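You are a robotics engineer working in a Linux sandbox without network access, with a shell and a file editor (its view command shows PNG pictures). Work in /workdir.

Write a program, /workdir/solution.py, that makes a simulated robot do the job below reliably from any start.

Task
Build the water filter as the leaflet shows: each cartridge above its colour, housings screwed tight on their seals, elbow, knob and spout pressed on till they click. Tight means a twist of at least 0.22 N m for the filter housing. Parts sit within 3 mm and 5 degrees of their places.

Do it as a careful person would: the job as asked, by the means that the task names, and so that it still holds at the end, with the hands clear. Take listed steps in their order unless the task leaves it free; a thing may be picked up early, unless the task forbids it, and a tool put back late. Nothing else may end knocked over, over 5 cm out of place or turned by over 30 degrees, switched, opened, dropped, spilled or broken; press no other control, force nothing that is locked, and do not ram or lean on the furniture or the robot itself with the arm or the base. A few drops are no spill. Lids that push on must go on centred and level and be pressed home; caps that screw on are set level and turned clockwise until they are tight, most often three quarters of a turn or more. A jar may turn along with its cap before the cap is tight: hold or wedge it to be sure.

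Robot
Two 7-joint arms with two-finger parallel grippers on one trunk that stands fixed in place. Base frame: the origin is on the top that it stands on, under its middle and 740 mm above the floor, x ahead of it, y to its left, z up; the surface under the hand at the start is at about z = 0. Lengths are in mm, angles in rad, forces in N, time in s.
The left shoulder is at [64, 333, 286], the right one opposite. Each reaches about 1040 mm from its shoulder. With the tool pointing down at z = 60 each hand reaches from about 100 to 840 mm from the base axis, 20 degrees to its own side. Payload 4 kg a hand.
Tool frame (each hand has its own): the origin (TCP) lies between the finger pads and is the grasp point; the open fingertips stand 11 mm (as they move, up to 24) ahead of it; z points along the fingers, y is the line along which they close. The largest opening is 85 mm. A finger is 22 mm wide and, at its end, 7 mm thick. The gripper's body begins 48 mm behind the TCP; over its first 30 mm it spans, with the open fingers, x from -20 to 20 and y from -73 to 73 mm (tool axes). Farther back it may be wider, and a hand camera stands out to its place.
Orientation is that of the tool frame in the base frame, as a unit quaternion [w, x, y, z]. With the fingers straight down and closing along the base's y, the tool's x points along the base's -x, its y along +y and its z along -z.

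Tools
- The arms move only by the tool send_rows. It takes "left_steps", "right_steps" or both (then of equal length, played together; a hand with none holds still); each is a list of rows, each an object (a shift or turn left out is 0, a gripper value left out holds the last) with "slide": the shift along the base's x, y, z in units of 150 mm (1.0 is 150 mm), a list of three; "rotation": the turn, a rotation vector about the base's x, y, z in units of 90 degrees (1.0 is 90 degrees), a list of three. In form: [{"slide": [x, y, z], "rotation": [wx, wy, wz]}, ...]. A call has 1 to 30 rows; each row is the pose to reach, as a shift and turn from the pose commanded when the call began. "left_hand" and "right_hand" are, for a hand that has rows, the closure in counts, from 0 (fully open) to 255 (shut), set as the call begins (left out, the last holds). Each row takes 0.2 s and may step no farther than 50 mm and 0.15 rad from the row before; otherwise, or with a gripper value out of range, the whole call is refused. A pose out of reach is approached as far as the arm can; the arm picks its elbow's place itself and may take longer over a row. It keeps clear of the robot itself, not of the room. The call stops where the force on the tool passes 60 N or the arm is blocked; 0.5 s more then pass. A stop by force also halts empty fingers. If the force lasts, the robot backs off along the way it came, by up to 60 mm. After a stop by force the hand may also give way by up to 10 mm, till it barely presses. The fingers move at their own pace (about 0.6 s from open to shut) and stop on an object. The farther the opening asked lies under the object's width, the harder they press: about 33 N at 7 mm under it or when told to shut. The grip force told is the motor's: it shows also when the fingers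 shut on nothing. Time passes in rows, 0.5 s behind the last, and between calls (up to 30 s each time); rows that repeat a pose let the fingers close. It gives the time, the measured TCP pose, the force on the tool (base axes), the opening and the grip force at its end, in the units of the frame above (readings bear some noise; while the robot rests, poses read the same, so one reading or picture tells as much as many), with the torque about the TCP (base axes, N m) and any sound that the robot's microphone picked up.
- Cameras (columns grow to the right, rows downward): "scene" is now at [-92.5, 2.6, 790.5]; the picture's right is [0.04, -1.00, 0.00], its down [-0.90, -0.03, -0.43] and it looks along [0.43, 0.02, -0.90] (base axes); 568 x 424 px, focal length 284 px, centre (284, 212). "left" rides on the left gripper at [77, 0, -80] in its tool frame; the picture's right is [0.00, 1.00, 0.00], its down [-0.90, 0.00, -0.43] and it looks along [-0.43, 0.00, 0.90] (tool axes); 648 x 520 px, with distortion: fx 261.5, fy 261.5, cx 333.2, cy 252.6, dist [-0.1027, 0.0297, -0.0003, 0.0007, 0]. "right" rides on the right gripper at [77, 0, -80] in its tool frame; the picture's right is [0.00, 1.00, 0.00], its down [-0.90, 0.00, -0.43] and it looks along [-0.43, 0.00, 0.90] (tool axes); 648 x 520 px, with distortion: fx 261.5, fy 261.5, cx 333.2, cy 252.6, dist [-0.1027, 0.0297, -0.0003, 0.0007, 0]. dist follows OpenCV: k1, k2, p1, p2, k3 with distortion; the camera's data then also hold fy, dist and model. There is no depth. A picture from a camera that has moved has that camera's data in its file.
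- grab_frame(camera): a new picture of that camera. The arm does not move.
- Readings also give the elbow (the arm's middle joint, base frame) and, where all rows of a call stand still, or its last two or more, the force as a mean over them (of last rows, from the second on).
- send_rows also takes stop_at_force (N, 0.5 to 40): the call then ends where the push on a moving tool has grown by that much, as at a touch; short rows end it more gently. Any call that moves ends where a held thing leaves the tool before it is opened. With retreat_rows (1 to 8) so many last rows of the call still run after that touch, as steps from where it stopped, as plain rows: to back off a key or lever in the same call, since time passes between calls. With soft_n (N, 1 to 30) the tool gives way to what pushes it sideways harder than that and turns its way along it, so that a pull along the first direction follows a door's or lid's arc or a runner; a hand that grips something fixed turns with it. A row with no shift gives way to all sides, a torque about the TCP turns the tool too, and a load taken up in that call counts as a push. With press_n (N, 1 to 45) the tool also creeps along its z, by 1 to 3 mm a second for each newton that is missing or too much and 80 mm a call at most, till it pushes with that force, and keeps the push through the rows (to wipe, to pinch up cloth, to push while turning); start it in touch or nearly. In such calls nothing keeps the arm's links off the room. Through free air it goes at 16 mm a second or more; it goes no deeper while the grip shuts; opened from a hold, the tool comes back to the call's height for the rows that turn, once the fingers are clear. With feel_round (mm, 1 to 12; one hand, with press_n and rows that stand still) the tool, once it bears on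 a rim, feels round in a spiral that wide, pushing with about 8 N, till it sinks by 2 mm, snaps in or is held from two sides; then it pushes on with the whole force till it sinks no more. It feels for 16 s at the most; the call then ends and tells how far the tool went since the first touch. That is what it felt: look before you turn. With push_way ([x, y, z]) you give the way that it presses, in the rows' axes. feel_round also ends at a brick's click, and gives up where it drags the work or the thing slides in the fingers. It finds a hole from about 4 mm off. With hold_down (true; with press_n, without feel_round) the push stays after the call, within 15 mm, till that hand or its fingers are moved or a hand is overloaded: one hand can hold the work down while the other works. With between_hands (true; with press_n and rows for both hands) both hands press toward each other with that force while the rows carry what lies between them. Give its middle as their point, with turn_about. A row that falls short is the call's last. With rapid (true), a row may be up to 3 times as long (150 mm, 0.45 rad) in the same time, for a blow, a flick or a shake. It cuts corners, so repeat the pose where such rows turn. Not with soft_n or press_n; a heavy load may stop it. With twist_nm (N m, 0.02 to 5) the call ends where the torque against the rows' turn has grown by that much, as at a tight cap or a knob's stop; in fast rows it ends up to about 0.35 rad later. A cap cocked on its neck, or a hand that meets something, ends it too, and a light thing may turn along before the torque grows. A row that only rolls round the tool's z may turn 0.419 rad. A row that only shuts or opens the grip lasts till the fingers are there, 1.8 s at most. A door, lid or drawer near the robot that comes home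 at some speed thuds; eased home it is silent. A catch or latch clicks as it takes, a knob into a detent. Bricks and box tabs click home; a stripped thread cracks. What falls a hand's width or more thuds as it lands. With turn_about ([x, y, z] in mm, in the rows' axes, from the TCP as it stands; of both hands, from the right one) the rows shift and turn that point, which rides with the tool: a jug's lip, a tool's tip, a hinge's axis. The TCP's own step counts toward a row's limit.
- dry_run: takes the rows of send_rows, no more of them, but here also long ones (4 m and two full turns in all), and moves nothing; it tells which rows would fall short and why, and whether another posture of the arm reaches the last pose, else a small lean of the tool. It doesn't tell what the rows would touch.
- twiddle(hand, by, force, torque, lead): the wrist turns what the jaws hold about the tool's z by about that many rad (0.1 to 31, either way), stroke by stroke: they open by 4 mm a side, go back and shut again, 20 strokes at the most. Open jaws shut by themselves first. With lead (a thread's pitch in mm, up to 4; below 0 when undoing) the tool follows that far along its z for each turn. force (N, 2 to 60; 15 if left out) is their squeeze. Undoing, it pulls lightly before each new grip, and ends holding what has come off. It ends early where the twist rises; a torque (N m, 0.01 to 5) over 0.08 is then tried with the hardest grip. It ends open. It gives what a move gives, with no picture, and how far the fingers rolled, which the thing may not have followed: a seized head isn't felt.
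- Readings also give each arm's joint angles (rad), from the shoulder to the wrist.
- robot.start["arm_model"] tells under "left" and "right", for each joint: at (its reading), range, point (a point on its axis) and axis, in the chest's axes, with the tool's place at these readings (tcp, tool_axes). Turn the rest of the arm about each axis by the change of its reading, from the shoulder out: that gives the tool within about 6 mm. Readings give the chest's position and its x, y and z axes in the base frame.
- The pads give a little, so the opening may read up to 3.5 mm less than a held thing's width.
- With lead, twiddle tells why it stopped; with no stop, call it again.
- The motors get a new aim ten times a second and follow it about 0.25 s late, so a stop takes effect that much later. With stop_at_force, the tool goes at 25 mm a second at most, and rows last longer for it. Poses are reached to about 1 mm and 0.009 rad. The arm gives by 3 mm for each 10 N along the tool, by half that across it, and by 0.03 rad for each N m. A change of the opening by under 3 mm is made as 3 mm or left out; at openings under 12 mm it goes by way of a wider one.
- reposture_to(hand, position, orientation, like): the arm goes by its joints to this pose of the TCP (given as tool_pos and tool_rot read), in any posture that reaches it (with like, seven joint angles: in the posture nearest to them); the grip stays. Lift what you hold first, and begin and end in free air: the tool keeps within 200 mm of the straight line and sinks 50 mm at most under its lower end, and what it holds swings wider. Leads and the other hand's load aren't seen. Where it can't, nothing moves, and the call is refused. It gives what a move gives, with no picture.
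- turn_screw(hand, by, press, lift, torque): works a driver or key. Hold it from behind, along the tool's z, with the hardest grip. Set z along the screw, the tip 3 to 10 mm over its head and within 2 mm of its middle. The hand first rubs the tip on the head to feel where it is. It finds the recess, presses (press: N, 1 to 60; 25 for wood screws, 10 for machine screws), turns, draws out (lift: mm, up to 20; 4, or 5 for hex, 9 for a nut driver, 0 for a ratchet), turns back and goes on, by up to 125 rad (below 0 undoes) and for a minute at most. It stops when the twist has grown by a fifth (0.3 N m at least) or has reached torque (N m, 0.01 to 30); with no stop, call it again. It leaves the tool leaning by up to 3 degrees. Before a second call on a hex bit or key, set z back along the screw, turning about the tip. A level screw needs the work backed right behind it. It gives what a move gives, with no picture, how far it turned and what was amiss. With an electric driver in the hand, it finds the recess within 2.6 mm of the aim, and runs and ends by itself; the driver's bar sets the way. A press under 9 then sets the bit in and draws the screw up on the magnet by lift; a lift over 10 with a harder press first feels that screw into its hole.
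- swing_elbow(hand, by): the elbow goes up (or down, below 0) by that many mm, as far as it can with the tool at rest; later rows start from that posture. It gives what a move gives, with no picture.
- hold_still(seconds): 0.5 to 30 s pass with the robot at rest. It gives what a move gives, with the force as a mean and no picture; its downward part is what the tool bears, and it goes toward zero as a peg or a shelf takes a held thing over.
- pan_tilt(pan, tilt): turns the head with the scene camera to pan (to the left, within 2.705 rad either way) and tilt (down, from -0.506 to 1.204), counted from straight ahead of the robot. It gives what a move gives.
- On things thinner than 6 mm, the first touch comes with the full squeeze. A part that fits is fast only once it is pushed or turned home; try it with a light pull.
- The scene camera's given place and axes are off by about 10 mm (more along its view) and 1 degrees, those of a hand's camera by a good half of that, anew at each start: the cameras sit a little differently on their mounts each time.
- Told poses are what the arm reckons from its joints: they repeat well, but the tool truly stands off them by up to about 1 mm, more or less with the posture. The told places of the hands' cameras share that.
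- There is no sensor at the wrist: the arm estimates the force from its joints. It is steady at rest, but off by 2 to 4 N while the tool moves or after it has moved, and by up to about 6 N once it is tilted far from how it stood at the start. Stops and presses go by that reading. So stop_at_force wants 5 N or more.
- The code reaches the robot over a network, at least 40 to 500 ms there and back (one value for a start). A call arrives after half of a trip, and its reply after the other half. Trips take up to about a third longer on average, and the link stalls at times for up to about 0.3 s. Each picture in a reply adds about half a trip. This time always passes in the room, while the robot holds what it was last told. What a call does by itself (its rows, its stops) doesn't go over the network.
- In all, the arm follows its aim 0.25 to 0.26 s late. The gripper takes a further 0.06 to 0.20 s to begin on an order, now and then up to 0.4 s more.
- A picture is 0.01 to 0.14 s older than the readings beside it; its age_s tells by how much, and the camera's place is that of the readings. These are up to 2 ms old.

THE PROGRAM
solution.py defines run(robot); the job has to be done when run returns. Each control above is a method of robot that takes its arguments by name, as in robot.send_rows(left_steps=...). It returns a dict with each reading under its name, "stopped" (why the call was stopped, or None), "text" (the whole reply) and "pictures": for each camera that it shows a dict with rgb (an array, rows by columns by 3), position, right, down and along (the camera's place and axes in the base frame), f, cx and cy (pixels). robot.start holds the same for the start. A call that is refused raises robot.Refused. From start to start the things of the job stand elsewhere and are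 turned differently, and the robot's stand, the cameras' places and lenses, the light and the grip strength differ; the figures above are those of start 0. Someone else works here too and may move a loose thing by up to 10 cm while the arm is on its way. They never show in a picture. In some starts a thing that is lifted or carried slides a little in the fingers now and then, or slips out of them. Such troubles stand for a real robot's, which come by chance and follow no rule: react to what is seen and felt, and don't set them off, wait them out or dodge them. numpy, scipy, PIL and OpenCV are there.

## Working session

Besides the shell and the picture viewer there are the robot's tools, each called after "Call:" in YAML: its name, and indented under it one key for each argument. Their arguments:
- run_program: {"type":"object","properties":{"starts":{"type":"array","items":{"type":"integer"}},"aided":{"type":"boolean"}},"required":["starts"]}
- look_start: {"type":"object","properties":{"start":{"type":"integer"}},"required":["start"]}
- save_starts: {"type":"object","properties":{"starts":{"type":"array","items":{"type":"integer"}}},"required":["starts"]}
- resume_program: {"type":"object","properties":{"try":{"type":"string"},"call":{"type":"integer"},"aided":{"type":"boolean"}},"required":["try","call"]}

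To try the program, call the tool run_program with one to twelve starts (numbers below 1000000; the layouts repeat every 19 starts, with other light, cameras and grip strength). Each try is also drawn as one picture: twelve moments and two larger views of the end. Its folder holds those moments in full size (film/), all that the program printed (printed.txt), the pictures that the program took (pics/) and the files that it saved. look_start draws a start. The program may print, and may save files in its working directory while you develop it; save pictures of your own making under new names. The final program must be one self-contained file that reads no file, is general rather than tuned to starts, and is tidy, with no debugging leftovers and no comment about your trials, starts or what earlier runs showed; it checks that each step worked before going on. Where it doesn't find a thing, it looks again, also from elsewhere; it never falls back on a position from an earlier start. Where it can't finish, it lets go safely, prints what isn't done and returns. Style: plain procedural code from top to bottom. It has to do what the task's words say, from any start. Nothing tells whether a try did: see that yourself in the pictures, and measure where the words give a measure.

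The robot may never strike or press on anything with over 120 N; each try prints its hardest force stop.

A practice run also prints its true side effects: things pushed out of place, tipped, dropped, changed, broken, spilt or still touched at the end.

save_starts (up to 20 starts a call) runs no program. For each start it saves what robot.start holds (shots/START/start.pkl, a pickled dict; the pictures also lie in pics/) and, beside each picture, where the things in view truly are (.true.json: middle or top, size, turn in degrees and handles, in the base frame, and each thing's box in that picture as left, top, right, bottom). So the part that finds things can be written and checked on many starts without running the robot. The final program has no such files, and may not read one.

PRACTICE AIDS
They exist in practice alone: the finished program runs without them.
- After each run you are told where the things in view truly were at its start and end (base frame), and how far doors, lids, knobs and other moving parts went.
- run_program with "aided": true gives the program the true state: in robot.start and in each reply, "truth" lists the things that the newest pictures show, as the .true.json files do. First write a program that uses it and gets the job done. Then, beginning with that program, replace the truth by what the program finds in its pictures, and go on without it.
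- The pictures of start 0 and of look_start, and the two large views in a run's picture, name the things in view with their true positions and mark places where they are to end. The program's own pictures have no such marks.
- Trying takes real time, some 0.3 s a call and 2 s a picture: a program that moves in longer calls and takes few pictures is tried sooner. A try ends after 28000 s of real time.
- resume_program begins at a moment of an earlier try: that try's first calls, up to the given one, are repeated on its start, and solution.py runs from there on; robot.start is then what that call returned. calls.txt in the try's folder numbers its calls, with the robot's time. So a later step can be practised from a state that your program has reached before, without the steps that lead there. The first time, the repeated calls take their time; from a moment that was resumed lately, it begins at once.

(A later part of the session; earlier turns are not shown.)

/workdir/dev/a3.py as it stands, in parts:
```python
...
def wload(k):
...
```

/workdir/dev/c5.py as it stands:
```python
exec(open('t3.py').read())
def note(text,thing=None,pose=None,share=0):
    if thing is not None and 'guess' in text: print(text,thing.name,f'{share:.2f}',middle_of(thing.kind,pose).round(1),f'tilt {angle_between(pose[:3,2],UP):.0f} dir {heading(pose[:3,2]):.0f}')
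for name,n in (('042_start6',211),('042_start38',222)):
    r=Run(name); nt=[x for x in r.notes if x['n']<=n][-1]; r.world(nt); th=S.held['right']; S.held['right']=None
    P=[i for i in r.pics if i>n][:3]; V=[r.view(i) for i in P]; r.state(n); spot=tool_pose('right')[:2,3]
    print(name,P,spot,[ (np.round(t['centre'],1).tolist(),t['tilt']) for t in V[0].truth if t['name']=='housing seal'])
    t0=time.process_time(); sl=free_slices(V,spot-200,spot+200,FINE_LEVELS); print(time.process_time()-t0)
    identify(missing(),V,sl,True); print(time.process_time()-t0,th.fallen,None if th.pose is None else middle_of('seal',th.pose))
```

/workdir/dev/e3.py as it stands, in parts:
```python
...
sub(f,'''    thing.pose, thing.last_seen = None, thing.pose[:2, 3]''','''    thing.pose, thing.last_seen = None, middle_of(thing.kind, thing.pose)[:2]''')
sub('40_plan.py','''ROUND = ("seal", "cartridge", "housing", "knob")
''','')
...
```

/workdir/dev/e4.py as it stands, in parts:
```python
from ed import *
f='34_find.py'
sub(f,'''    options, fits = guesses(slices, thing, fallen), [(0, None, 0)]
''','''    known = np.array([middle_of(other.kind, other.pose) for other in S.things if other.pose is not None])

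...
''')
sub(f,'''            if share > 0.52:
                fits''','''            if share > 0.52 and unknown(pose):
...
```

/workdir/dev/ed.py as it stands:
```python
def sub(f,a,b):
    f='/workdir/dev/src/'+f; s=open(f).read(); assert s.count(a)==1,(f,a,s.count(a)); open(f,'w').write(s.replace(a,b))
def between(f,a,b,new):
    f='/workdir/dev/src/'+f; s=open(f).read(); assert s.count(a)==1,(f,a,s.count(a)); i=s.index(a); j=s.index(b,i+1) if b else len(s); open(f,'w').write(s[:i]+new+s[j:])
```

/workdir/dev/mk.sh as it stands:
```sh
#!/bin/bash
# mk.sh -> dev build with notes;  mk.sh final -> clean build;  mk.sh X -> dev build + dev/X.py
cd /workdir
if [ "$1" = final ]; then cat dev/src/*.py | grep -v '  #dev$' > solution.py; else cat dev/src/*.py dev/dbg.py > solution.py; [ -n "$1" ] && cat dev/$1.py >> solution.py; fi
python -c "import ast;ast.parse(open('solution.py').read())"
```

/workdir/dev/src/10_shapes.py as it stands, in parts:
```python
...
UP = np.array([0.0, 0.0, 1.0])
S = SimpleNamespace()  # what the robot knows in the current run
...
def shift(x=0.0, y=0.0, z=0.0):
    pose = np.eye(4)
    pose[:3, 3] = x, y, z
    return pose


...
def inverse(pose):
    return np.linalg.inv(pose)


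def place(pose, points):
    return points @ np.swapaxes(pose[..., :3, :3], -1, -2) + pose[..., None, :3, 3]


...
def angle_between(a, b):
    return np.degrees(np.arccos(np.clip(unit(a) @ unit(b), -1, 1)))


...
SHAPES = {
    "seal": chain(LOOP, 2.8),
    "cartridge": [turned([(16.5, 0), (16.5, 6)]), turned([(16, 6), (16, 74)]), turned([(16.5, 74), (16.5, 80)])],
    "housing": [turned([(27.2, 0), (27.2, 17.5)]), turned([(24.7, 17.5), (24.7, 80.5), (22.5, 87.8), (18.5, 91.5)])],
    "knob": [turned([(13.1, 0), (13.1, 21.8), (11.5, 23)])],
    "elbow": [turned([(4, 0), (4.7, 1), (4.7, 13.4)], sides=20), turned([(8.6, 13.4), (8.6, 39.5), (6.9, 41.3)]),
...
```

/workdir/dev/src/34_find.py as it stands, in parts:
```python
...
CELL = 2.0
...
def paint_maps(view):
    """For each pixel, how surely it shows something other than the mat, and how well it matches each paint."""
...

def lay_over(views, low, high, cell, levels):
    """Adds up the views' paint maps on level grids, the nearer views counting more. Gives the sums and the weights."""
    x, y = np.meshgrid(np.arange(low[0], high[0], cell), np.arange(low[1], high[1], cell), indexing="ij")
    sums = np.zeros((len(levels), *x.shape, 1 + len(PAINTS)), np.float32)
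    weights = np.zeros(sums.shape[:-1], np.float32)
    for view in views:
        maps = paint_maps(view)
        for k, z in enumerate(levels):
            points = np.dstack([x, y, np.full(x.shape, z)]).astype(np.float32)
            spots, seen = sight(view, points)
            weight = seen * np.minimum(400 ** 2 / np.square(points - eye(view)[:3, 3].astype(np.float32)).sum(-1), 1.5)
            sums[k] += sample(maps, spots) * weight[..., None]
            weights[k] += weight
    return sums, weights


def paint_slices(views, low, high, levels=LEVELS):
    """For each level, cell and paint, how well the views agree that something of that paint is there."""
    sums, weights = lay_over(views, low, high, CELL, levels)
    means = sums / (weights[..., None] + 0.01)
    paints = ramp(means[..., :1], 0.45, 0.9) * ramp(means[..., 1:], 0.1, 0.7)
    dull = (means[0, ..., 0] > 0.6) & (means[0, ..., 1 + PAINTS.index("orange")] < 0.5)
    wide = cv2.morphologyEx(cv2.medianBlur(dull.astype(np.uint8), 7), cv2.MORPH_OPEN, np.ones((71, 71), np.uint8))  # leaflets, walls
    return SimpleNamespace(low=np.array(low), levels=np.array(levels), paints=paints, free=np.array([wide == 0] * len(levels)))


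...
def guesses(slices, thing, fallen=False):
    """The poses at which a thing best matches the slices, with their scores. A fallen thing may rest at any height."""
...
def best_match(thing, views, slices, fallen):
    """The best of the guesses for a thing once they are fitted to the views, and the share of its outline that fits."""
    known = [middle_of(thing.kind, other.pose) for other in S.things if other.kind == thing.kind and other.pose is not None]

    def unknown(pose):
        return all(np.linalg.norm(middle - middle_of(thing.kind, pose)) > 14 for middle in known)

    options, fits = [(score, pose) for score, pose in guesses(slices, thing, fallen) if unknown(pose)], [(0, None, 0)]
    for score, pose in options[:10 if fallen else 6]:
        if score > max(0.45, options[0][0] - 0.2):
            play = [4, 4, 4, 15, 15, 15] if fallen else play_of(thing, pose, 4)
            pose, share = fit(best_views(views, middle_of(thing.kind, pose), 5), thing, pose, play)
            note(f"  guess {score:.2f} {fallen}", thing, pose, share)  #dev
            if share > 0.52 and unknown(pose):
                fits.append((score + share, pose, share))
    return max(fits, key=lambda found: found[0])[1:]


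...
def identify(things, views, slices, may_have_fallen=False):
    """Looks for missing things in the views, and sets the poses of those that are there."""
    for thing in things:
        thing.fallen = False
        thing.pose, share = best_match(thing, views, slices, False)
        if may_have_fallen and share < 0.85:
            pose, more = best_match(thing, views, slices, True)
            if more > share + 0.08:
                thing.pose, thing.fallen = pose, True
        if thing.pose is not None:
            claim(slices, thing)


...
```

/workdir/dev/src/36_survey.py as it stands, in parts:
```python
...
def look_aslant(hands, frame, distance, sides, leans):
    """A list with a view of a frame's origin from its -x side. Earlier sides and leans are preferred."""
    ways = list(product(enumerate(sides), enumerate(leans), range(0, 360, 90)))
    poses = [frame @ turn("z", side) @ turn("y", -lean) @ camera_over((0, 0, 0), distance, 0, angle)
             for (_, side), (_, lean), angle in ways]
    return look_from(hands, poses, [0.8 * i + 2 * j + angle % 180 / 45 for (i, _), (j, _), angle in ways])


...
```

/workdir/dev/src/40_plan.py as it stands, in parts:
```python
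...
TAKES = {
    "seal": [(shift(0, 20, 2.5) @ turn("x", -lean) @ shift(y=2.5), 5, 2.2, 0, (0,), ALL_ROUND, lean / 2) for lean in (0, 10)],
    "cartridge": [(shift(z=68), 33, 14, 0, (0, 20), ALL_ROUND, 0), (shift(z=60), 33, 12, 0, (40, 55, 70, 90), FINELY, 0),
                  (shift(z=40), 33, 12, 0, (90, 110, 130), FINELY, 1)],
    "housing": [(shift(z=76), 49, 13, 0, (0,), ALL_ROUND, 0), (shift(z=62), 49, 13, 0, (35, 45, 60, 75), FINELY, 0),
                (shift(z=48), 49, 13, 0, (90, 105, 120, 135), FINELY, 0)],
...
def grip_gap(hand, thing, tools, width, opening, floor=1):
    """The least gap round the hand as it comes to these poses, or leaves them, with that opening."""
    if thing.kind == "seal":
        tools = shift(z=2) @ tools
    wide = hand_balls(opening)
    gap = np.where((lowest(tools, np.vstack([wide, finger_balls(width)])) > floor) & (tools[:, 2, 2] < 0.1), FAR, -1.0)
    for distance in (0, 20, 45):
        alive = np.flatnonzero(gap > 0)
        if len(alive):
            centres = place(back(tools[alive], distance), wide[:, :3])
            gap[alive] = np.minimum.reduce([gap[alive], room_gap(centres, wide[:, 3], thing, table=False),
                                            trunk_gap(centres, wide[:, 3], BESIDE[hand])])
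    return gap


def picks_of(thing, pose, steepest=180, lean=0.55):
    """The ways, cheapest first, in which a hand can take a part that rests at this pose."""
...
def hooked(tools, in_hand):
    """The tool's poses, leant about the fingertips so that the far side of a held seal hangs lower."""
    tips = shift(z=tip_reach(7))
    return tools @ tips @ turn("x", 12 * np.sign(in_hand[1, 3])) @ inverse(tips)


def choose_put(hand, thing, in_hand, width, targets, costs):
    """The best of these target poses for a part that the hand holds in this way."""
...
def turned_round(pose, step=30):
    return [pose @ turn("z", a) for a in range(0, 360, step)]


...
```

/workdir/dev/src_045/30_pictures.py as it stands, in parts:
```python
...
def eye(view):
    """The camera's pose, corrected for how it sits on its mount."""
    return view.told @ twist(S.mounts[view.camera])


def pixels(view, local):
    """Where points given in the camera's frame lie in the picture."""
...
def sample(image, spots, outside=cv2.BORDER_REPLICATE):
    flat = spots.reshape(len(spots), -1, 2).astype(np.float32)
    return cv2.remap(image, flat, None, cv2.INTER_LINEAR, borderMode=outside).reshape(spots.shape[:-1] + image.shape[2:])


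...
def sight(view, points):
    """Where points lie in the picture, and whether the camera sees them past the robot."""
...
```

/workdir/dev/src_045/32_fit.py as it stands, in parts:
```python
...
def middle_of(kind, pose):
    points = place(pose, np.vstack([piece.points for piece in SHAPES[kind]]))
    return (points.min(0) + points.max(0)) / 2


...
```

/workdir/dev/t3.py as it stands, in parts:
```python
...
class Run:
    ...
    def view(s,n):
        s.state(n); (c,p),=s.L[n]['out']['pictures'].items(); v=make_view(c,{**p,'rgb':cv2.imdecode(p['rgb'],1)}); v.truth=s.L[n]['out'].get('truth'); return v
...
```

```bash
cd /workdir/dev; cat > e5.py <<'E'
from ed import *
f='34_find.py'
between(f,'''    known = [middle_of(thing.kind, other.pose)''','''    for score, pose in options[:10''','''    options, fits = guesses(slices, thing, fallen), [(0, None, 0)]
''')
sub(f,'''share > 0.52 and unknown(pose):''','''share > 0.52:''')
sub(f,'''        thing.fallen = False
        thing.pose, share = best_match(thing, views, slices, False)
        if may_have_fallen and share < 0.85:
            pose, more = best_match(thing, views, slices, True)
            if more > share + 0.08:
                thing.pose, thing.fallen = pose, True
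        if thing.pose is not None:
''','''        thing.fallen = False
        pose, share = best_match(thing, views, slices, False)
        askew, more = best_match(thing, views, slices, True) if may_have_fallen and share < 0.85 else (None, 0)
        thing.fallen = more > share + 0.08
        thing.pose = askew if thing.fallen else pose
        if thing.pose is not None:
''')
sub(f,'''def lay_over(views, low, high, cell, levels):
    """Adds up the views' paint maps on level grids, the nearer views counting more. Gives the sums and the weights."""
''','''def unexplained(view, parts):
    """A mask of the pixels that show none of these parts."""
    mask = np.ones(view.rgb.shape[:2], np.uint8)
    for part in parts:
        for piece in SHAPES[part.kind]:
            local = place(inverse(eye(view)) @ part.pose, piece.points)
            if local[:, 2].min() > 20:
                cv2.fillConvexPoly(mask, cv2.convexHull(np.rint(pixels(view, local)).astype(np.int32)), 0)
    return cv2.erode(mask, np.ones((3, 3)))


def lay_over(views, low, high, cell, levels, known=()):
    """Adds up the views' paint maps, without the known parts, on level grids; the nearer views count more.

    Gives the sums and the weights.
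    """
''')
sub(f,'''        maps = paint_maps(view)
        for k, z in enumerate(levels):
            points = np.dstack([x, y, np.full(x.shape, z)]).astype(np.float32)
            spots, seen = sight(view, points)
''','''        maps, mask = paint_maps(view), unexplained(view, known)
        for k, z in enumerate(levels):
            points = np.dstack([x, y, np.full(x.shape, z)]).astype(np.float32)
            spots, seen = sight(view, points)
            seen &= sample(mask, spots) > 0
''')
sub(f,'''    sums, weights = lay_over(views, low, high, CELL, levels)
''','''    known = [thing for thing in S.things if thing.kind in TAKES and thing.pose is not None]
    sums, weights = lay_over(views, low, high, CELL, levels, known)
''')
E
python e5.py; python c5.py
```

```text
042_start6 [223, 227, 230] [367.  132.7] [([292.0, 101.0, 9.0], 14), ([365.0, 194.0, 37.0], 0), ([261.0, -10.0, 19.0], 0)]
4.452291352
  guess 0.58 False seal 0.59 [293.1 102.2  18.7] tilt 0 dir 138
  guess 0.72 True seal 0.92 [291.7 100.6   8.7] tilt 11 dir 12
  guess 0.70 True seal 0.93 [291.6 100.6   8.7] tilt 11 dir 12
  guess 0.70 True seal 0.92 [291.7 100.6   8.9] tilt 11 dir 14
  guess 0.67 True seal 0.92 [291.7 100.6   8.9] tilt 11 dir 16
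  guess 0.65 True seal 0.91 [291.7 100.5   8.8] tilt 11 dir 10
  guess 0.61 True seal 0.92 [291.6 100.6   9. ] tilt 11 dir 16
  guess 0.60 True seal 0.91 [291.6 100.6   8.8] tilt 11 dir 13
  guess 0.54 True seal 0.85 [292.1 101.   12. ] tilt 17 dir 47
7.619353577999999 True [291.66 100.59   8.72]
042_start38 [235, 240, 244] [306.2  26.9] [([324.0, 48.0, 37.0], 0), ([364.0, 95.0, 37.0], 0), ([255.0, -91.0, 19.0], 0)]
4.62192864
  guess 0.76 True seal 0.99 [324.7  48.6  37.3] tilt 0 dir 104
  guess 0.74 True seal 0.99 [324.7  48.6  37.3] tilt 0 dir 28
  guess 0.74 True seal 0.99 [324.7  48.6  37.3] tilt 0 dir 50
  guess 0.68 True seal 0.99 [324.7  48.6  37.3] tilt 0 dir 131
  guess 0.67 True seal 0.99 [324.7  48.6  37.3] tilt 0 dir 72
  guess 0.58 True seal 0.99 [324.7  48.6  37.3] tilt 0 dir 0
  guess 0.58 True seal 0.99 [324.7  48.6  37.3] tilt 0 dir 81
  guess 0.56 True seal 0.99 [324.7  48.6  37.3] tilt 0 dir 163
7.758789349000001 True [324.73  48.61  37.26]
```

```bash
cd /workdir/dev; sed -i 's/-16.7/-18/' a3.py; ./mk.sh; (timeout 500 python a3.py 3 8 &  timeout 500 python a3.py 6 9; wait)
```

```text
6 seal:l0(11) seal:l0(10) seal:l0(10) white:l0(1) black:l0(1) orang:r0(1) housi:l75(12)l0(1) housi:l75(13)l0(1) housi:l75(13)l0(1) knob:r0(1) elbow:l65(16)r0(2) spout:l45(14)r45(5)
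3 seal:l0(11) seal:l0(11) seal:l0(10) white:l90(12)<elbow>l0(1) black:r20(2) orang:l0(1) housi:l60(8)l0(1)[9s] housi:l90(17)r60(9)l0(1)[9s] housi:l105(17)r35(8)l0(1) knob:l32(3) elbow:l65(20)r45(12)l15(2)[18s] spout:l45(5)
9 seal:l0(11) seal:l0(10) seal:l0(10) white:l0(1) black:l0(1) orang:l0(1) housi:l60(10)l0(2) housi:r75(10)l0(1) housi:l45(10)l0(1) knob:l0(1) elbow:l110(23)r45(12)l0(2)[21s] spout:r45(5)
8 seal:l0(11) seal:l0(10) seal:l0(10) white:l0(1) black:l0(1) orang:l0(1) housi:l60(9)l0(1)[13s] housi:l60(10)l0(1) housi:l105(17)l45(9)r0(1)[8s] knob:r0(1) elbow:r65(20)r30(11)l0(1)[17s] spout:l90(13)r45(5)
```

```bash
cd /workdir/dev; cat > c6.py <<'E'
__name__='x'
exec(open('a3.py').read())
for k in (6,3):
  wload(k)
  for th in [t for t in S.things if t.kind=='seal'][:2]:
    P=picks_of(th,th.pose); goals=turned_round(S.base.pose@shift(0,85,52))
    for p in P:
        put=choose_put(p.hand,th,inverse(p.hold),5,goals,np.zeros(12))
        t=(np.array(goals)@p.hold); e=hooked(t,inverse(p.hold))
        print(p.hand,p.grip.family,round(p.cost,1),put and round(put.cost,1),grip_gap(p.hand,th,e,5,14,-1).round(1).max(), round(angle_between(-e[0][:3,2],UP)))
E
python c6.py
```

```text
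left (0, 0, 180, 0) 2.9 None 1.4 12
left (0, 0, 0, 0) 2.9 None 1.4 12
right (0, 0, 180, 0) 3.0 None 1.4 12
right (0, 0, 0, 0) 3.0 None 1.4 12
left (1, 0, 180, 0) 8.1 2.7 3.4 2
right (1, 0, 0, 0) 8.2 2.8 3.4 2
right (1, 0, 180, 0) 8.3 2.8 3.4 2
left (1, 0, 0, 0) 8.5 2.5 3.4 2
left (0, 0, 0, 0) 2.8 None 1.4 12
left (0, 0, 180, 0) 2.9 None 1.4 12
right (0, 0, 180, 0) 3.0 None 1.4 12
right (0, 0, 0, 0) 3.0 None 1.4 12
left (1, 0, 0, 0) 8.1 2.5 3.4 2
left (1, 0, 180, 0) 8.2 2.7 3.4 2
right (1, 0, 0, 0) 8.2 2.8 3.4 2
right (1, 0, 180, 0) 8.5 2.8 3.4 2
left (1, 0, 0, 0) 8.3 2.6 3.4 2
left (1, 0, 180, 0) 8.8 2.8 3.4 2
right (1, 0, 180, 0) 9.3 None 3.4 2
right (1, 0, 0, 0) 9.7 None 3.4 2
right (0, 0, 180, 0) 3.1 None 1.4 12
right (0, 0, 0, 0) 3.2 None 1.4 12
left (1, 0, 0, 0) 8.6 2.6 3.4 2
right (1, 0, 0, 0) 8.7 None 3.4 2
right (1, 0, 180, 0) 9.0 None 3.4 2
left (1, 0, 180, 0) 9.0 2.8 3.4 2
```

```bash
cd /workdir/dev; python - <<'E'
from ed import *
sub('40_plan.py','''    if thing.kind == "seal":
        tools = shift(z=2) @ tools''','''    if thing.kind == "seal":  # the fingertips may touch what it lies on
        tools = shift(z=3) @ tools''')
E
./mk.sh; python c6.py | head -12
```

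```text
left (0, 0, 180, 0) 2.6 2.9 2.4 12
left (0, 0, 0, 0) 2.6 2.8 2.4 12
right (0, 0, 180, 0) 2.7 3.1 2.4 12
right (0, 0, 0, 0) 2.7 3.1 2.4 12
left (1, 0, 180, 0) 7.8 2.4 4.4 2
right (1, 0, 0, 0) 7.9 2.5 4.4 2
right (1, 0, 180, 0) 8.0 2.5 4.4 2
left (1, 0, 0, 0) 8.2 2.2 4.4 2
left (0, 0, 0, 0) 2.5 2.8 2.4 12
left (0, 0, 180, 0) 2.6 2.9 2.4 12
right (0, 0, 180, 0) 2.7 3.1 2.4 12
right (0, 0, 0, 0) 2.7 3.1 2.4 12
```

Call:
run_program:
  starts: [8,9,10,11,12,13,14,15,17,18,3,6]
  aided: true

```text
start 8: the program ran to its end; ended at 1894 s after 987 calls; force stops 0; side effects: none; picture: runs/046_start8/film.png
truly, at the start (base frame, mm): housing seal middle [222.0, 162.0, 19.0], turned -86.0 degrees; sediment cartridge middle [395.0, -168.0, 40.0], turned -13.0 degrees; housing seal middle [228.0, 78.0, 19.0], turned -86.0 degrees; carbon cartridge middle [113.0, -53.0, 40.0], turned -97.0 degrees; housing seal middle [233.0, -7.0, 19.0], turned -86.0 degrees; mineral cartridge middle [454.0, -16.0, 40.0], turned -169.0 degrees; filter housing middle [179.0, 319.0, 26.0], turned 28.0 degrees; filter housing middle [441.0, 399.0, 26.0], turned -60.0 degrees; filter housing middle [316.0, 407.0, 26.0], turned 145.0 degrees; inlet elbow middle [341.0, 294.0, 8.0], turned -56.0 degrees; valve knob middle [366.0, -248.0, 12.0], turned 32.0 degrees; swivel spout middle [276.0, -237.0, 9.0], turned -166.0 degrees; filter base middle [365.0, 60.0, 25.0], turned -90.0 degrees; filter leaflet middle [607.0, 84.0, 133.0], turned -87.0 degrees; seal board middle [228.0, 78.0, 12.0], turned -86.0 degrees; tap cover middle [400.0, -335.0, 19.0], turned -90.0 degrees
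truly, at the end (base frame, mm): sediment cartridge middle [365.0, 145.0, 74.0], turned 1.0 degrees; carbon cartridge middle [365.0, 59.0, 74.0], turned -152.0 degrees; mineral cartridge middle [365.0, -26.0, 74.0], turned -168.0 degrees; filter housing middle [365.0, 60.0, 85.0], turned 108.0 degrees; filter housing middle [365.0, 145.0, 85.0], turned 102.0 degrees; filter housing middle [365.0, -25.0, 85.0], turned 133.0 degrees; inlet elbow middle [356.0, 203.0, 57.0], turned -91.0 degrees; valve knob middle [341.0, -83.0, 50.0], turned 149.0 degrees; swivel spout middle [366.0, -85.0, 101.0], turned -91.0 degrees
elbow: the elbow is not where it was
elbow: the spout is not where it was
real 1557 cpu 287

start 9: the program ran to its end; ended at 1877 s after 1037 calls; force stops 0; side effects: none; picture: runs/046_start9/film.png
truly, at the start (base frame, mm): housing seal middle [256.0, 164.0, 19.0], turned -91.0 degrees; sediment cartridge middle [42.0, -188.0, 40.0], turned 129.0 degrees; housing seal middle [254.0, 79.0, 19.0], turned -91.0 degrees; carbon cartridge middle [146.0, -1.0, 40.0], turned 163.0 degrees; housing seal middle [253.0, -6.0, 19.0], turned -91.0 degrees; mineral cartridge middle [452.0, 205.0, 40.0], turned 147.0 degrees; filter housing middle [348.0, 316.0, 26.0], turned 180.0 degrees; filter housing middle [140.0, 197.0, 26.0], turned 55.0 degrees; filter housing middle [191.0, 365.0, 26.0], turned 33.0 degrees; inlet elbow middle [265.0, 433.0, 8.0], turned 150.0 degrees; valve knob middle [428.0, -153.0, 12.0], turned 20.0 degrees; swivel spout middle [112.0, -147.0, 9.0], turned 48.0 degrees; filter leaflet middle [605.0, 116.0, 133.0], turned -94.0 degrees; filter base middle [365.0, 60.0, 25.0], turned -90.0 degrees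; seal board middle [254.0, 79.0, 12.0], turned -91.0 degrees
truly, at the end (base frame, mm): housing seal middle [364.0, -24.0, 36.0], turned -119.0 degrees; sediment cartridge middle [363.0, 146.0, 74.0], turned -168.0 degrees; housing seal middle [363.0, 146.0, 36.0], turned -51.0 degrees; carbon cartridge middle [363.0, 62.0, 74.0], turned -56.0 degrees; housing seal middle [363.0, 62.0, 36.0], turned -61.0 degrees; mineral cartridge middle [365.0, -23.0, 74.0], turned 89.0 degrees; filter housing middle [363.0, 146.0, 85.0], turned 176.0 degrees; filter housing middle [364.0, -24.0, 85.0], turned 132.0 degrees; filter housing middle [364.0, 61.0, 85.0], turned 134.0 degrees; inlet elbow middle [354.0, 204.0, 57.0], turned -88.0 degrees; valve knob middle [341.0, -82.0, 50.0], turned 113.0 degrees; swivel spout middle [367.0, -84.0, 101.0], turned -88.0 degrees
seal: the seal does not lie flat round its neck
black cartridge: the black cartridge slipped out of the fingers
housing: the right arm does not take the posture asked
elbow: the elbow slipped out of the fingers
real 1540 cpu 231

start 10: the program ran to its end; ended at 543 s after 299 calls; force stops 0; side effects: none; picture: runs/046_start10/film.png
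truly, at the start (base frame, mm): housing seal middle [195.0, 295.0, 19.0], turned -90.0 degrees; sediment cartridge middle [113.0, -3.0, 40.0], turned -119.0 degrees; housing seal middle [195.0, 210.0, 19.0], turned -90.0 degrees; carbon cartridge middle [72.0, -132.0, 40.0], turned -10.0 degrees; housing seal middle [195.0, 125.0, 19.0], turned -90.0 degrees; mineral cartridge middle [252.0, 11.0, 40.0], turned -89.0 degrees; filter housing middle [262.0, 431.0, 26.0], turned -93.0 degrees; filter housing middle [405.0, 548.0, 26.0], turned -110.0 degrees; filter housing middle [119.0, 465.0, 26.0], turned 51.0 degrees; inlet elbow middle [217.0, 592.0, 8.0], turned 94.0 degrees; valve knob middle [75.0, 198.0, 12.0], turned -154.0 degrees; swivel spout middle [306.0, -25.0, 9.0], turned -142.0 degrees; filter leaflet middle [496.0, 166.0, 133.0], turned -91.0 degrees; tap cover middle [350.0, -185.0, 19.0], turned -90.0 degrees; filter base middle [315.0, 210.0, 25.0], turned -90.0 degrees; knurled clamp ring middle [270.0, -190.0, 12.0], turned -90.0 degrees
truly, at the end (base frame, mm): housing seal middle [190.0, 298.0, 19.0], turned -90.0 degrees; sediment cartridge middle [113.0, -3.0, 40.0], turned -119.0 degrees; housing seal middle [354.0, -116.0, 3.0], turned 142.0 degrees; carbon cartridge middle [72.0, -132.0, 40.0], turned -10.0 degrees; housing seal middle [190.0, 128.0, 19.0], turned -90.0 degrees; mineral cartridge middle [252.0, 11.0, 40.0], turned -89.0 degrees; filter housing middle [262.0, 431.0, 26.0], turned -93.0 degrees; filter housing middle [405.0, 548.0, 26.0], turned -110.0 degrees; valve knob middle [75.0, 198.0, 12.0], turned -154.0 degrees; swivel spout middle [306.0, -25.0, 9.0], turned -142.0 degrees
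seal: the seal does not lie flat round its neck
seal: the seal cannot be put down as it is held
seal: the seal does not go down into its place
seal: the seal cannot be put down as it is held
seal: the seal cannot be put down as it is held
seal: the seal cannot be put down as it is held
seal: the seal cannot be put down as it is held
seal: the seal cannot be put down as it is held
seal: the seal cannot be put down as it is held
Not done: seal, seal, seal, white cartridge, black cartridge, orange cartridge, housing, housing, housing, knob, elbow, spout
real 637 cpu 93

start 11: the program ran to its end; ended at 392 s after 229 calls; force stops 0; side effects: none; picture: runs/046_start11/film.png
truly, at the start (base frame, mm): housing seal middle [249.0, 166.0, 19.0], turned -93.0 degrees; sediment cartridge middle [447.0, -5.0, 40.0], turned -99.0 degrees; housing seal middle [245.0, 81.0, 19.0], turned -93.0 degrees; carbon cartridge middle [475.0, 163.0, 40.0], turned 100.0 degrees; housing seal middle [241.0, -4.0, 19.0], turned -93.0 degrees; mineral cartridge middle [332.0, -108.0, 40.0], turned 110.0 degrees; filter housing middle [238.0, 408.0, 26.0], turned 103.0 degrees; filter housing middle [444.0, 356.0, 26.0], turned -93.0 degrees; filter housing middle [413.0, 468.0, 26.0], turned -15.0 degrees; inlet elbow middle [144.0, 17.0, 8.0], turned 135.0 degrees; valve knob middle [194.0, -148.0, 12.0], turned -132.0 degrees; swivel spout middle [299.0, -188.0, 9.0], turned 98.0 degrees; filter base middle [365.0, 110.0, 25.0], turned -90.0 degrees; filter leaflet middle [621.0, 121.0, 133.0], turned -90.0 degrees; seal board middle [245.0, 81.0, 12.0], turned -93.0 degrees
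truly, at the end (base frame, mm): housing seal middle [247.0, 168.0, 19.0], turned -96.0 degrees; sediment cartridge middle [447.0, -5.0, 40.0], turned -99.0 degrees; housing seal middle [364.0, 196.0, 37.0], turned -67.0 degrees; carbon cartridge middle [475.0, 163.0, 40.0], turned 100.0 degrees; housing seal middle [241.0, -4.0, 19.0], turned -93.0 degrees; mineral cartridge middle [332.0, -108.0, 40.0], turned 110.0 degrees; filter housing middle [238.0, 408.0, 26.0], turned 103.0 degrees; filter housing middle [444.0, 356.0, 26.0], turned -93.0 degrees; filter housing middle [413.0, 468.0, 26.0], turned -15.0 degrees; inlet elbow middle [144.0, 17.0, 8.0], turned 135.0 degrees; valve knob middle [194.0, -148.0, 12.0], turned -132.0 degrees; swivel spout middle [299.0, -188.0, 9.0], turned 98.0 degrees
seal: the seal cannot be put down as it is held
seal: the seal cannot be put down as it is held
seal: the seal cannot be put down as it is held
seal: the seal cannot be put down as it is held
seal: the seal cannot be put down as it is held
seal: the seal cannot be put down as it is held
seal: the seal cannot be put down as it is held
seal: the seal cannot be put down as it is held
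seal: the seal cannot be put down as it is held
Not done: seal, seal, white cartridge, black cartridge, orange cartridge, housing, housing, housing, knob, elbow, spout
real 549 cpu 80

start 12: the program ran to its end; ended at 419 s after 242 calls; force stops 0; side effects: none; picture: runs/046_start12/film.png
truly, at the start (base frame, mm): housing seal middle [259.0, 341.0, 19.0], turned -97.0 degrees; sediment cartridge middle [231.0, -17.0, 40.0], turned -178.0 degrees; housing seal middle [249.0, 257.0, 19.0], turned -97.0 degrees; carbon cartridge middle [58.0, 140.0, 40.0], turned 47.0 degrees; housing seal middle [238.0, 172.0, 19.0], turned -97.0 degrees; mineral cartridge middle [468.0, 354.0, 40.0], turned -8.0 degrees; filter housing middle [337.0, 494.0, 26.0], turned 5.0 degrees; filter housing middle [140.0, 494.0, 26.0], turned 20.0 degrees; filter housing middle [459.0, 435.0, 26.0], turned -23.0 degrees; inlet elbow middle [473.0, 514.0, 8.0], turned 41.0 degrees; valve knob middle [146.0, 278.0, 12.0], turned -62.0 degrees; swivel spout middle [448.0, 43.0, 9.0], turned 21.0 degrees; tap cover middle [400.0, -135.0, 19.0], turned -90.0 degrees; knurled clamp ring middle [320.0, -140.0, 12.0], turned -90.0 degrees; new tap cartridge middle [243.0, -145.0, 37.0], turned -90.0 degrees; filter base middle [365.0, 260.0, 25.0], turned -90.0 degrees
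truly, at the end (base frame, mm): housing seal middle [259.0, 342.0, 19.0], turned -97.0 degrees; sediment cartridge middle [231.0, -17.0, 40.0], turned -178.0 degrees; housing seal middle [366.0, 347.0, 46.0], turned -44.0 degrees; carbon cartridge middle [58.0, 140.0, 40.0], turned 47.0 degrees; housing seal middle [239.0, 172.0, 19.0], turned -97.0 degrees; mineral cartridge middle [468.0, 354.0, 40.0], turned -8.0 degrees; filter housing middle [337.0, 494.0, 26.0], turned 5.0 degrees; filter housing middle [140.0, 494.0, 26.0], turned 20.0 degrees; filter housing middle [459.0, 435.0, 26.0], turned -23.0 degrees; inlet elbow middle [473.0, 514.0, 8.0], turned 41.0 degrees; valve knob middle [146.0, 278.0, 12.0], turned -62.0 degrees; swivel spout middle [448.0, 43.0, 9.0], turned 21.0 degrees
seal: the seal does not lie flat round its neck
seal: the seal cannot be put down as it is held
seal: the seal cannot be put down as it is held
seal: the seal cannot be put down as it is held
seal: the seal cannot be put down as it is held
seal: the seal cannot be put down as it is held
seal: the seal cannot be put down as it is held
seal: the seal cannot be put down as it is held
seal: the seal cannot be put down as it is held
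Not done: seal, seal, seal, white cartridge, black cartridge, orange cartridge, housing, housing, housing, knob, elbow, spout
real 592 cpu 100

start 13: the program ran to its end; ended at 1504 s after 972 calls; force stops 0; side effects: none; picture: runs/046_start13/film.png
truly, at the start (base frame, mm): housing seal middle [206.0, 182.0, 19.0], turned -89.0 degrees; sediment cartridge middle [273.0, -163.0, 40.0], turned 15.0 degrees; housing seal middle [208.0, 97.0, 19.0], turned -89.0 degrees; carbon cartridge middle [36.0, -102.0, 40.0], turned 139.0 degrees; housing seal middle [209.0, 12.0, 19.0], turned -89.0 degrees; mineral cartridge middle [98.0, -10.0, 40.0], turned -78.0 degrees; filter housing middle [274.0, 348.0, 26.0], turned -154.0 degrees; filter housing middle [232.0, 451.0, 26.0], turned -19.0 degrees; filter housing middle [512.0, 392.0, 26.0], turned 164.0 degrees; inlet elbow middle [334.0, 494.0, 8.0], turned 110.0 degrees; valve knob middle [132.0, -144.0, 12.0], turned 168.0 degrees; swivel spout middle [383.0, 29.0, 9.0], turned 77.0 degrees; filter leaflet middle [567.0, 96.0, 133.0], turned -87.0 degrees; filter base middle [315.0, 110.0, 25.0], turned -90.0 degrees; seal board middle [208.0, 97.0, 12.0], turned -89.0 degrees; tap cover middle [350.0, -285.0, 19.0], turned -90.0 degrees
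truly, at the end (base frame, mm): housing seal middle [314.0, 110.0, 37.0], turned -41.0 degrees; sediment cartridge middle [273.0, -163.0, 40.0], turned 15.0 degrees; housing seal middle [314.0, 194.0, 37.0], turned -5.0 degrees; carbon cartridge middle [36.0, -102.0, 40.0], turned 139.0 degrees; housing seal middle [306.0, 117.0, 48.0], turned 32.0 degrees; mineral cartridge middle [98.0, -10.0, 40.0], turned -78.0 degrees; filter housing middle [274.0, 348.0, 26.0], turned -154.0 degrees; filter housing middle [232.0, 451.0, 26.0], turned -19.0 degrees; filter housing middle [512.0, 392.0, 26.0], turned 164.0 degrees; inlet elbow middle [334.0, 494.0, 8.0], turned 110.0 degrees; valve knob middle [132.0, -144.0, 12.0], turned 168.0 degrees; swivel spout middle [383.0, 29.0, 9.0], turned 77.0 degrees
seal: the seal does not lie flat round its neck
seal: the seal does not lie flat round its neck
seal: the seal does not lie flat round its neck
seal: the seal does not lie flat round its neck
seal: the seal does not lie flat round its neck
seal: no grip found for the seal
seal: no grip found for the seal
seal: no grip found for the seal
seal: no grip found for the seal
seal: no grip found for the seal
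seal: no grip found for the seal
seal: no grip found for the seal
seal: no grip found for the seal
seal: no grip found for the seal
Not done: seal, white cartridge, black cartridge, orange cartridge, housing, housing, housing, knob, elbow, spout
real 1173 cpu 220

start 14: the program ran to its end; ended at 1471 s after 885 calls; force stops 0; side effects: none; picture: runs/046_start14/film.png
truly, at the start (base frame, mm): housing seal middle [247.0, 342.0, 19.0], turned -89.0 degrees; sediment cartridge middle [442.0, 113.0, 40.0], turned 0.0 degrees; housing seal middle [248.0, 257.0, 19.0], turned -89.0 degrees; carbon cartridge middle [341.0, -9.0, 40.0], turned 151.0 degrees; housing seal middle [249.0, 172.0, 19.0], turned -89.0 degrees; mineral cartridge middle [456.0, 42.0, 40.0], turned 47.0 degrees; filter housing middle [324.0, 599.0, 26.0], turned -70.0 degrees; filter housing middle [143.0, 477.0, 26.0], turned -151.0 degrees; filter housing middle [265.0, 490.0, 26.0], turned 171.0 degrees; inlet elbow middle [161.0, 253.0, 8.0], turned 153.0 degrees; valve knob middle [332.0, -82.0, 12.0], turned -156.0 degrees; swivel spout middle [140.0, 98.0, 9.0], turned 75.0 degrees; filter base middle [365.0, 260.0, 25.0], turned -90.0 degrees; filter leaflet middle [583.0, 328.0, 133.0], turned -88.0 degrees; tap cover middle [400.0, -135.0, 19.0], turned -90.0 degrees; knurled clamp ring middle [320.0, -140.0, 12.0], turned -90.0 degrees
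truly, at the end (base frame, mm): housing seal middle [362.0, 257.0, 36.0], turned 143.0 degrees; sediment cartridge middle [364.0, 341.0, 74.0], turned 62.0 degrees; housing seal middle [363.0, 342.0, 36.0], turned -33.0 degrees; carbon cartridge middle [362.0, 256.0, 74.0], turned 174.0 degrees; mineral cartridge middle [361.0, 171.0, 74.0], turned 45.0 degrees; filter housing middle [363.0, 341.0, 85.0], turned 134.0 degrees; filter housing middle [360.0, 171.0, 85.0], turned -162.0 degrees; filter housing middle [362.0, 256.0, 85.0], turned 83.0 degrees; inlet elbow middle [356.0, 400.0, 57.0], turned -93.0 degrees; valve knob middle [335.0, 114.0, 50.0], turned -173.0 degrees; swivel spout middle [361.0, 111.0, 101.0], turned -92.0 degrees
knob: the knob is not seen in its place
real 1333 cpu 195

start 15: the program ran to its end; ended at 408 s after 230 calls; force stops 0; side effects: none; picture: runs/046_start15/film.png
truly, at the start (base frame, mm): housing seal middle [250.0, 130.0, 19.0], turned -92.0 degrees; sediment cartridge middle [451.0, -48.0, 40.0], turned 28.0 degrees; housing seal middle [247.0, 45.0, 19.0], turned -92.0 degrees; carbon cartridge middle [134.0, 93.0, 40.0], turned -75.0 degrees; housing seal middle [243.0, -40.0, 19.0], turned -92.0 degrees; mineral cartridge middle [134.0, -197.0, 40.0], turned 151.0 degrees; filter housing middle [402.0, 305.0, 26.0], turned -33.0 degrees; filter housing middle [362.0, 454.0, 26.0], turned -29.0 degrees; filter housing middle [313.0, 329.0, 26.0], turned -155.0 degrees; inlet elbow middle [208.0, 370.0, 8.0], turned 78.0 degrees; valve knob middle [401.0, -226.0, 12.0], turned 145.0 degrees; swivel spout middle [173.0, -18.0, 9.0], turned -135.0 degrees; filter base middle [365.0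, 60.0, 25.0], turned -90.0 degrees; filter leaflet middle [595.0, 68.0, 133.0], turned -91.0 degrees; seal board middle [247.0, 45.0, 12.0], turned -92.0 degrees; tap cover middle [400.0, -335.0, 19.0], turned -90.0 degrees
truly, at the end (base frame, mm): housing seal middle [249.0, 130.0, 19.0], turned -92.0 degrees; sediment cartridge middle [451.0, -48.0, 40.0], turned 28.0 degrees; housing seal middle [366.0, 145.0, 37.0], turned -67.0 degrees; carbon cartridge middle [134.0, 93.0, 40.0], turned -75.0 degrees; housing seal middle [244.0, -41.0, 19.0], turned -93.0 degrees; mineral cartridge middle [134.0, -197.0, 40.0], turned 151.0 degrees; filter housing middle [402.0, 305.0, 26.0], turned -33.0 degrees; filter housing middle [362.0, 454.0, 26.0], turned -29.0 degrees; filter housing middle [313.0, 329.0, 26.0], turned -155.0 degrees; inlet elbow middle [208.0, 370.0, 8.0], turned 78.0 degrees; valve knob middle [401.0, -226.0, 12.0], turned 145.0 degrees; swivel spout middle [173.0, -18.0, 9.0], turned -135.0 degrees
seal: the seal cannot be put down as it is held
seal: the seal cannot be put down as it is held
seal: the seal cannot be put down as it is held
seal: the seal cannot be put down as it is held
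seal: the seal cannot be put down as it is held
seal: the seal cannot be put down as it is held
seal: the seal cannot be put down as it is held
seal: the seal cannot be put down as it is held
seal: the seal cannot be put down as it is held
Not done: seal, seal, white cartridge, black cartridge, orange cartridge, housing, housing, housing, knob, elbow, spout
real 540 cpu 82

start 17: the program ran to its end; ended at 1661 s after 879 calls; force stops 0; side effects: none; picture: runs/046_start17/film.png
truly, at the start (base frame, mm): housing seal middle [255.0, 376.0, 19.0], turned -96.0 degrees; sediment cartridge middle [458.0, 156.0, 40.0], turned -88.0 degrees; housing seal middle [245.0, 291.0, 19.0], turned -96.0 degrees; carbon cartridge middle [465.0, 93.0, 40.0], turned -129.0 degrees; housing seal middle [236.0, 207.0, 19.0], turned -96.0 degrees; mineral cartridge middle [432.0, 26.0, 40.0], turned 34.0 degrees; filter housing middle [413.0, 601.0, 26.0], turned 47.0 degrees; filter housing middle [433.0, 474.0, 26.0], turned -60.0 degrees; inlet elbow middle [476.0, 275.0, 8.0], turned 86.0 degrees; valve knob middle [390.0, -45.0, 12.0], turned 7.0 degrees; swivel spout middle [230.0, 119.0, 12.0], turned -48.0 degrees; filter base middle [365.0, 260.0, 25.0], turned -90.0 degrees; filter leaflet middle [611.0, 259.0, 133.0], turned -90.0 degrees; tap cover middle [400.0, -135.0, 19.0], turned -90.0 degrees; knurled clamp ring middle [320.0, -140.0, 12.0], turned -90.0 degrees; seal board middle [245.0, 291.0, 12.0], turned -96.0 degrees
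truly, at the end (base frame, mm): housing seal middle [364.0, 175.0, 36.0], turned -122.0 degrees; sediment cartridge middle [365.0, 344.0, 74.0], turned -50.0 degrees; carbon cartridge middle [365.0, 260.0, 74.0], turned -118.0 degrees; mineral cartridge middle [365.0, 174.0, 74.0], turned 57.0 degrees; filter housing middle [365.0, 175.0, 85.0], turned 81.0 degrees; filter housing middle [365.0, 260.0, 85.0], turned 110.0 degrees; filter housing middle [365.0, 345.0, 85.0], turned 118.0 degrees; inlet elbow middle [357.0, 403.0, 57.0], turned -91.0 degrees; valve knob middle [341.0, 117.0, 50.0], turned 33.0 degrees; swivel spout middle [366.0, 115.0, 101.0], turned -91.0 degrees
seal: the seal slipped out of the fingers
white cartridge: the white cartridge is not where it was
real 1435 cpu 217

start 18: the program ran to its end; ended at 2147 s after 1225 calls; force stops 0; side effects: none; picture: runs/046_start18/film.png
truly, at the start (base frame, mm): housing seal middle [202.0, 162.0, 19.0], turned -90.0 degrees; sediment cartridge middle [99.0, -147.0, 40.0], turned 115.0 degrees; housing seal middle [201.0, 77.0, 19.0], turned -90.0 degrees; carbon cartridge middle [200.0, -160.0, 40.0], turned 154.0 degrees; housing seal middle [201.0, -8.0, 19.0], turned -90.0 degrees; mineral cartridge middle [406.0, -166.0, 40.0], turned -88.0 degrees; filter housing middle [415.0, -31.0, 26.0], turned 5.0 degrees; filter housing middle [321.0, 355.0, 26.0], turned 92.0 degrees; filter housing middle [412.0, 126.0, 26.0], turned -161.0 degrees; inlet elbow middle [110.0, 165.0, 8.0], turned -88.0 degrees; valve knob middle [395.0, -281.0, 12.0], turned -112.0 degrees; swivel spout middle [16.0, -134.0, 9.0], turned -28.0 degrees; filter leaflet middle [559.0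, 10.0, 133.0], turned -90.0 degrees; filter base middle [315.0, 10.0, 25.0], turned -90.0 degrees; tap cover middle [350.0, -385.0, 19.0], turned -90.0 degrees; seal board middle [201.0, 77.0, 12.0], turned -90.0 degrees
truly, at the end (base frame, mm): housing seal middle [314.0, -74.0, 36.0], turned -153.0 degrees; sediment cartridge middle [315.0, 96.0, 74.0], turned 174.0 degrees; housing seal middle [315.0, 10.0, 36.0], turned -62.0 degrees; carbon cartridge middle [315.0, 10.0, 74.0], turned -173.0 degrees; mineral cartridge middle [315.0, -74.0, 74.0], turned -81.0 degrees; filter housing middle [315.0, 95.0, 85.0], turned 177.0 degrees; filter housing middle [315.0, 10.0, 85.0], turned 140.0 degrees; filter housing middle [315.0, -75.0, 85.0], turned 155.0 degrees; inlet elbow middle [306.0, 153.0, 57.0], turned -90.0 degrees; valve knob middle [291.0, -133.0, 50.0], turned -141.0 degrees; swivel spout middle [317.0, -136.0, 101.0], turned -86.0 degrees
housing: the housing is not where it was
real 1669 cpu 268

start 3: the program ran to its end; ended at 288 s after 161 calls; force stops 0; side effects: none; picture: runs/046_start3/film.png
truly, at the start (base frame, mm): housing seal middle [263.0, 391.0, 19.0], turned -90.0 degrees; sediment cartridge middle [451.0, 277.0, 40.0], turned -165.0 degrees; housing seal middle [264.0, 306.0, 19.0], turned -90.0 degrees; carbon cartridge middle [180.0, 290.0, 40.0], turned 166.0 degrees; housing seal middle [264.0, 221.0, 19.0], turned -90.0 degrees; mineral cartridge middle [405.0, 102.0, 40.0], turned -176.0 degrees; filter housing middle [69.0, 552.0, 26.0], turned -115.0 degrees; filter housing middle [237.0, 627.0, 26.0], turned 101.0 degrees; filter housing middle [446.0, 635.0, 26.0], turned -72.0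 degrees; inlet elbow middle [448.0, 347.0, 8.0], turned 104.0 degrees; swivel spout middle [224.0, 79.0, 9.0], turned 47.0 degrees; tap cover middle [400.0, -35.0, 19.0], turned -90.0 degrees; knurled clamp ring middle [320.0, -40.0, 12.0], turned -90.0 degrees; new tap cartridge middle [243.0, -45.0, 37.0], turned -90.0 degrees; tap handle middle [450.0, -145.0, 13.0], turned -90.0 degrees; slip washer middle [240.0, -110.0, 3.0], turned -90.0 degrees
truly, at the end (base frame, mm): housing seal middle [261.0, 392.0, 19.0], turned -93.0 degrees; sediment cartridge middle [451.0, 277.0, 40.0], turned -165.0 degrees; housing seal middle [264.0, 306.0, 19.0], turned -90.0 degrees; carbon cartridge middle [180.0, 290.0, 40.0], turned 166.0 degrees; housing seal middle [264.0, 221.0, 19.0], turned -90.0 degrees; mineral cartridge middle [405.0, 102.0, 40.0], turned -176.0 degrees; filter housing middle [69.0, 552.0, 26.0], turned -115.0 degrees; filter housing middle [237.0, 627.0, 26.0], turned 101.0 degrees; filter housing middle [446.0, 635.0, 26.0], turned -72.0 degrees; inlet elbow middle [448.0, 347.0, 8.0], turned 104.0 degrees; valve knob middle [136.0, 441.0, 12.0], turned -13.0 degrees; swivel spout middle [224.0, 79.0, 9.0], turned 47.0 degrees
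seal: the seal cannot be put down as it is held
seal: the seal cannot be put down as it is held
seal: the seal cannot be put down as it is held
seal: the seal cannot be put down as it is held
seal: the seal cannot be put down as it is held
seal: the seal cannot be put down as it is held
seal: the seal cannot be put down as it is held
seal: the seal cannot be put down as it is held
seal: the seal cannot be put down as it is held
Not done: seal, seal, seal, white cartridge, black cartridge, orange cartridge, housing, housing, housing, knob, elbow, spout
real 500 cpu 78

start 6: the program ran to its end; ended at 1933 s after 1005 calls; force stops 0; side effects: none; picture: runs/046_start6/film.png
truly, at the start (base frame, mm): housing seal middle [245.0, 159.0, 19.0], turned -85.0 degrees; sediment cartridge middle [466.0, 33.0, 40.0], turned -56.0 degrees; housing seal middle [253.0, 74.0, 19.0], turned -85.0 degrees; carbon cartridge middle [457.0, -37.0, 40.0], turned -64.0 degrees; housing seal middle [261.0, -10.0, 19.0], turned -85.0 degrees; mineral cartridge middle [167.0, 189.0, 40.0], turned 163.0 degrees; filter housing middle [427.0, 382.0, 26.0], turned 69.0 degrees; filter housing middle [248.0, 343.0, 26.0], turned 98.0 degrees; filter housing middle [269.0, 458.0, 26.0], turned 41.0 degrees; inlet elbow middle [465.0, 442.0, 8.0], turned -85.0 degrees; valve knob middle [402.0, -169.0, 12.0], turned -65.0 degrees; swivel spout middle [466.0, -116.0, 9.0], turned -140.0 degrees; filter base middle [365.0, 110.0, 25.0], turned -90.0 degrees; filter leaflet middle [609.0, 110.0, 133.0], turned -90.0 degrees; seal board middle [253.0, 74.0, 12.0], turned -85.0 degrees; tap cover middle [400.0, -285.0, 19.0], turned -90.0 degrees
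truly, at the end (base frame, mm): sediment cartridge middle [365.0, 196.0, 74.0], turned -28.0 degrees; carbon cartridge middle [365.0, 110.0, 74.0], turned -59.0 degrees; mineral cartridge middle [364.0, 25.0, 74.0], turned 122.0 degrees; filter housing middle [365.0, 110.0, 85.0], turned 23.0 degrees; filter housing middle [365.0, 195.0, 85.0], turned -12.0 degrees; filter housing middle [365.0, 25.0, 85.0], turned 9.0 degrees; inlet elbow middle [356.0, 253.0, 57.0], turned -89.0 degrees; valve knob middle [341.0, -33.0, 50.0], turned -63.0 degrees; swivel spout middle [366.0, -36.0, 101.0], turned -87.0 degrees
orange cartridge: the orange cartridge is not where it was
elbow: the elbow slipped out of the fingers
spout: the spout does not go down into its place
real 1582 cpu 271
```

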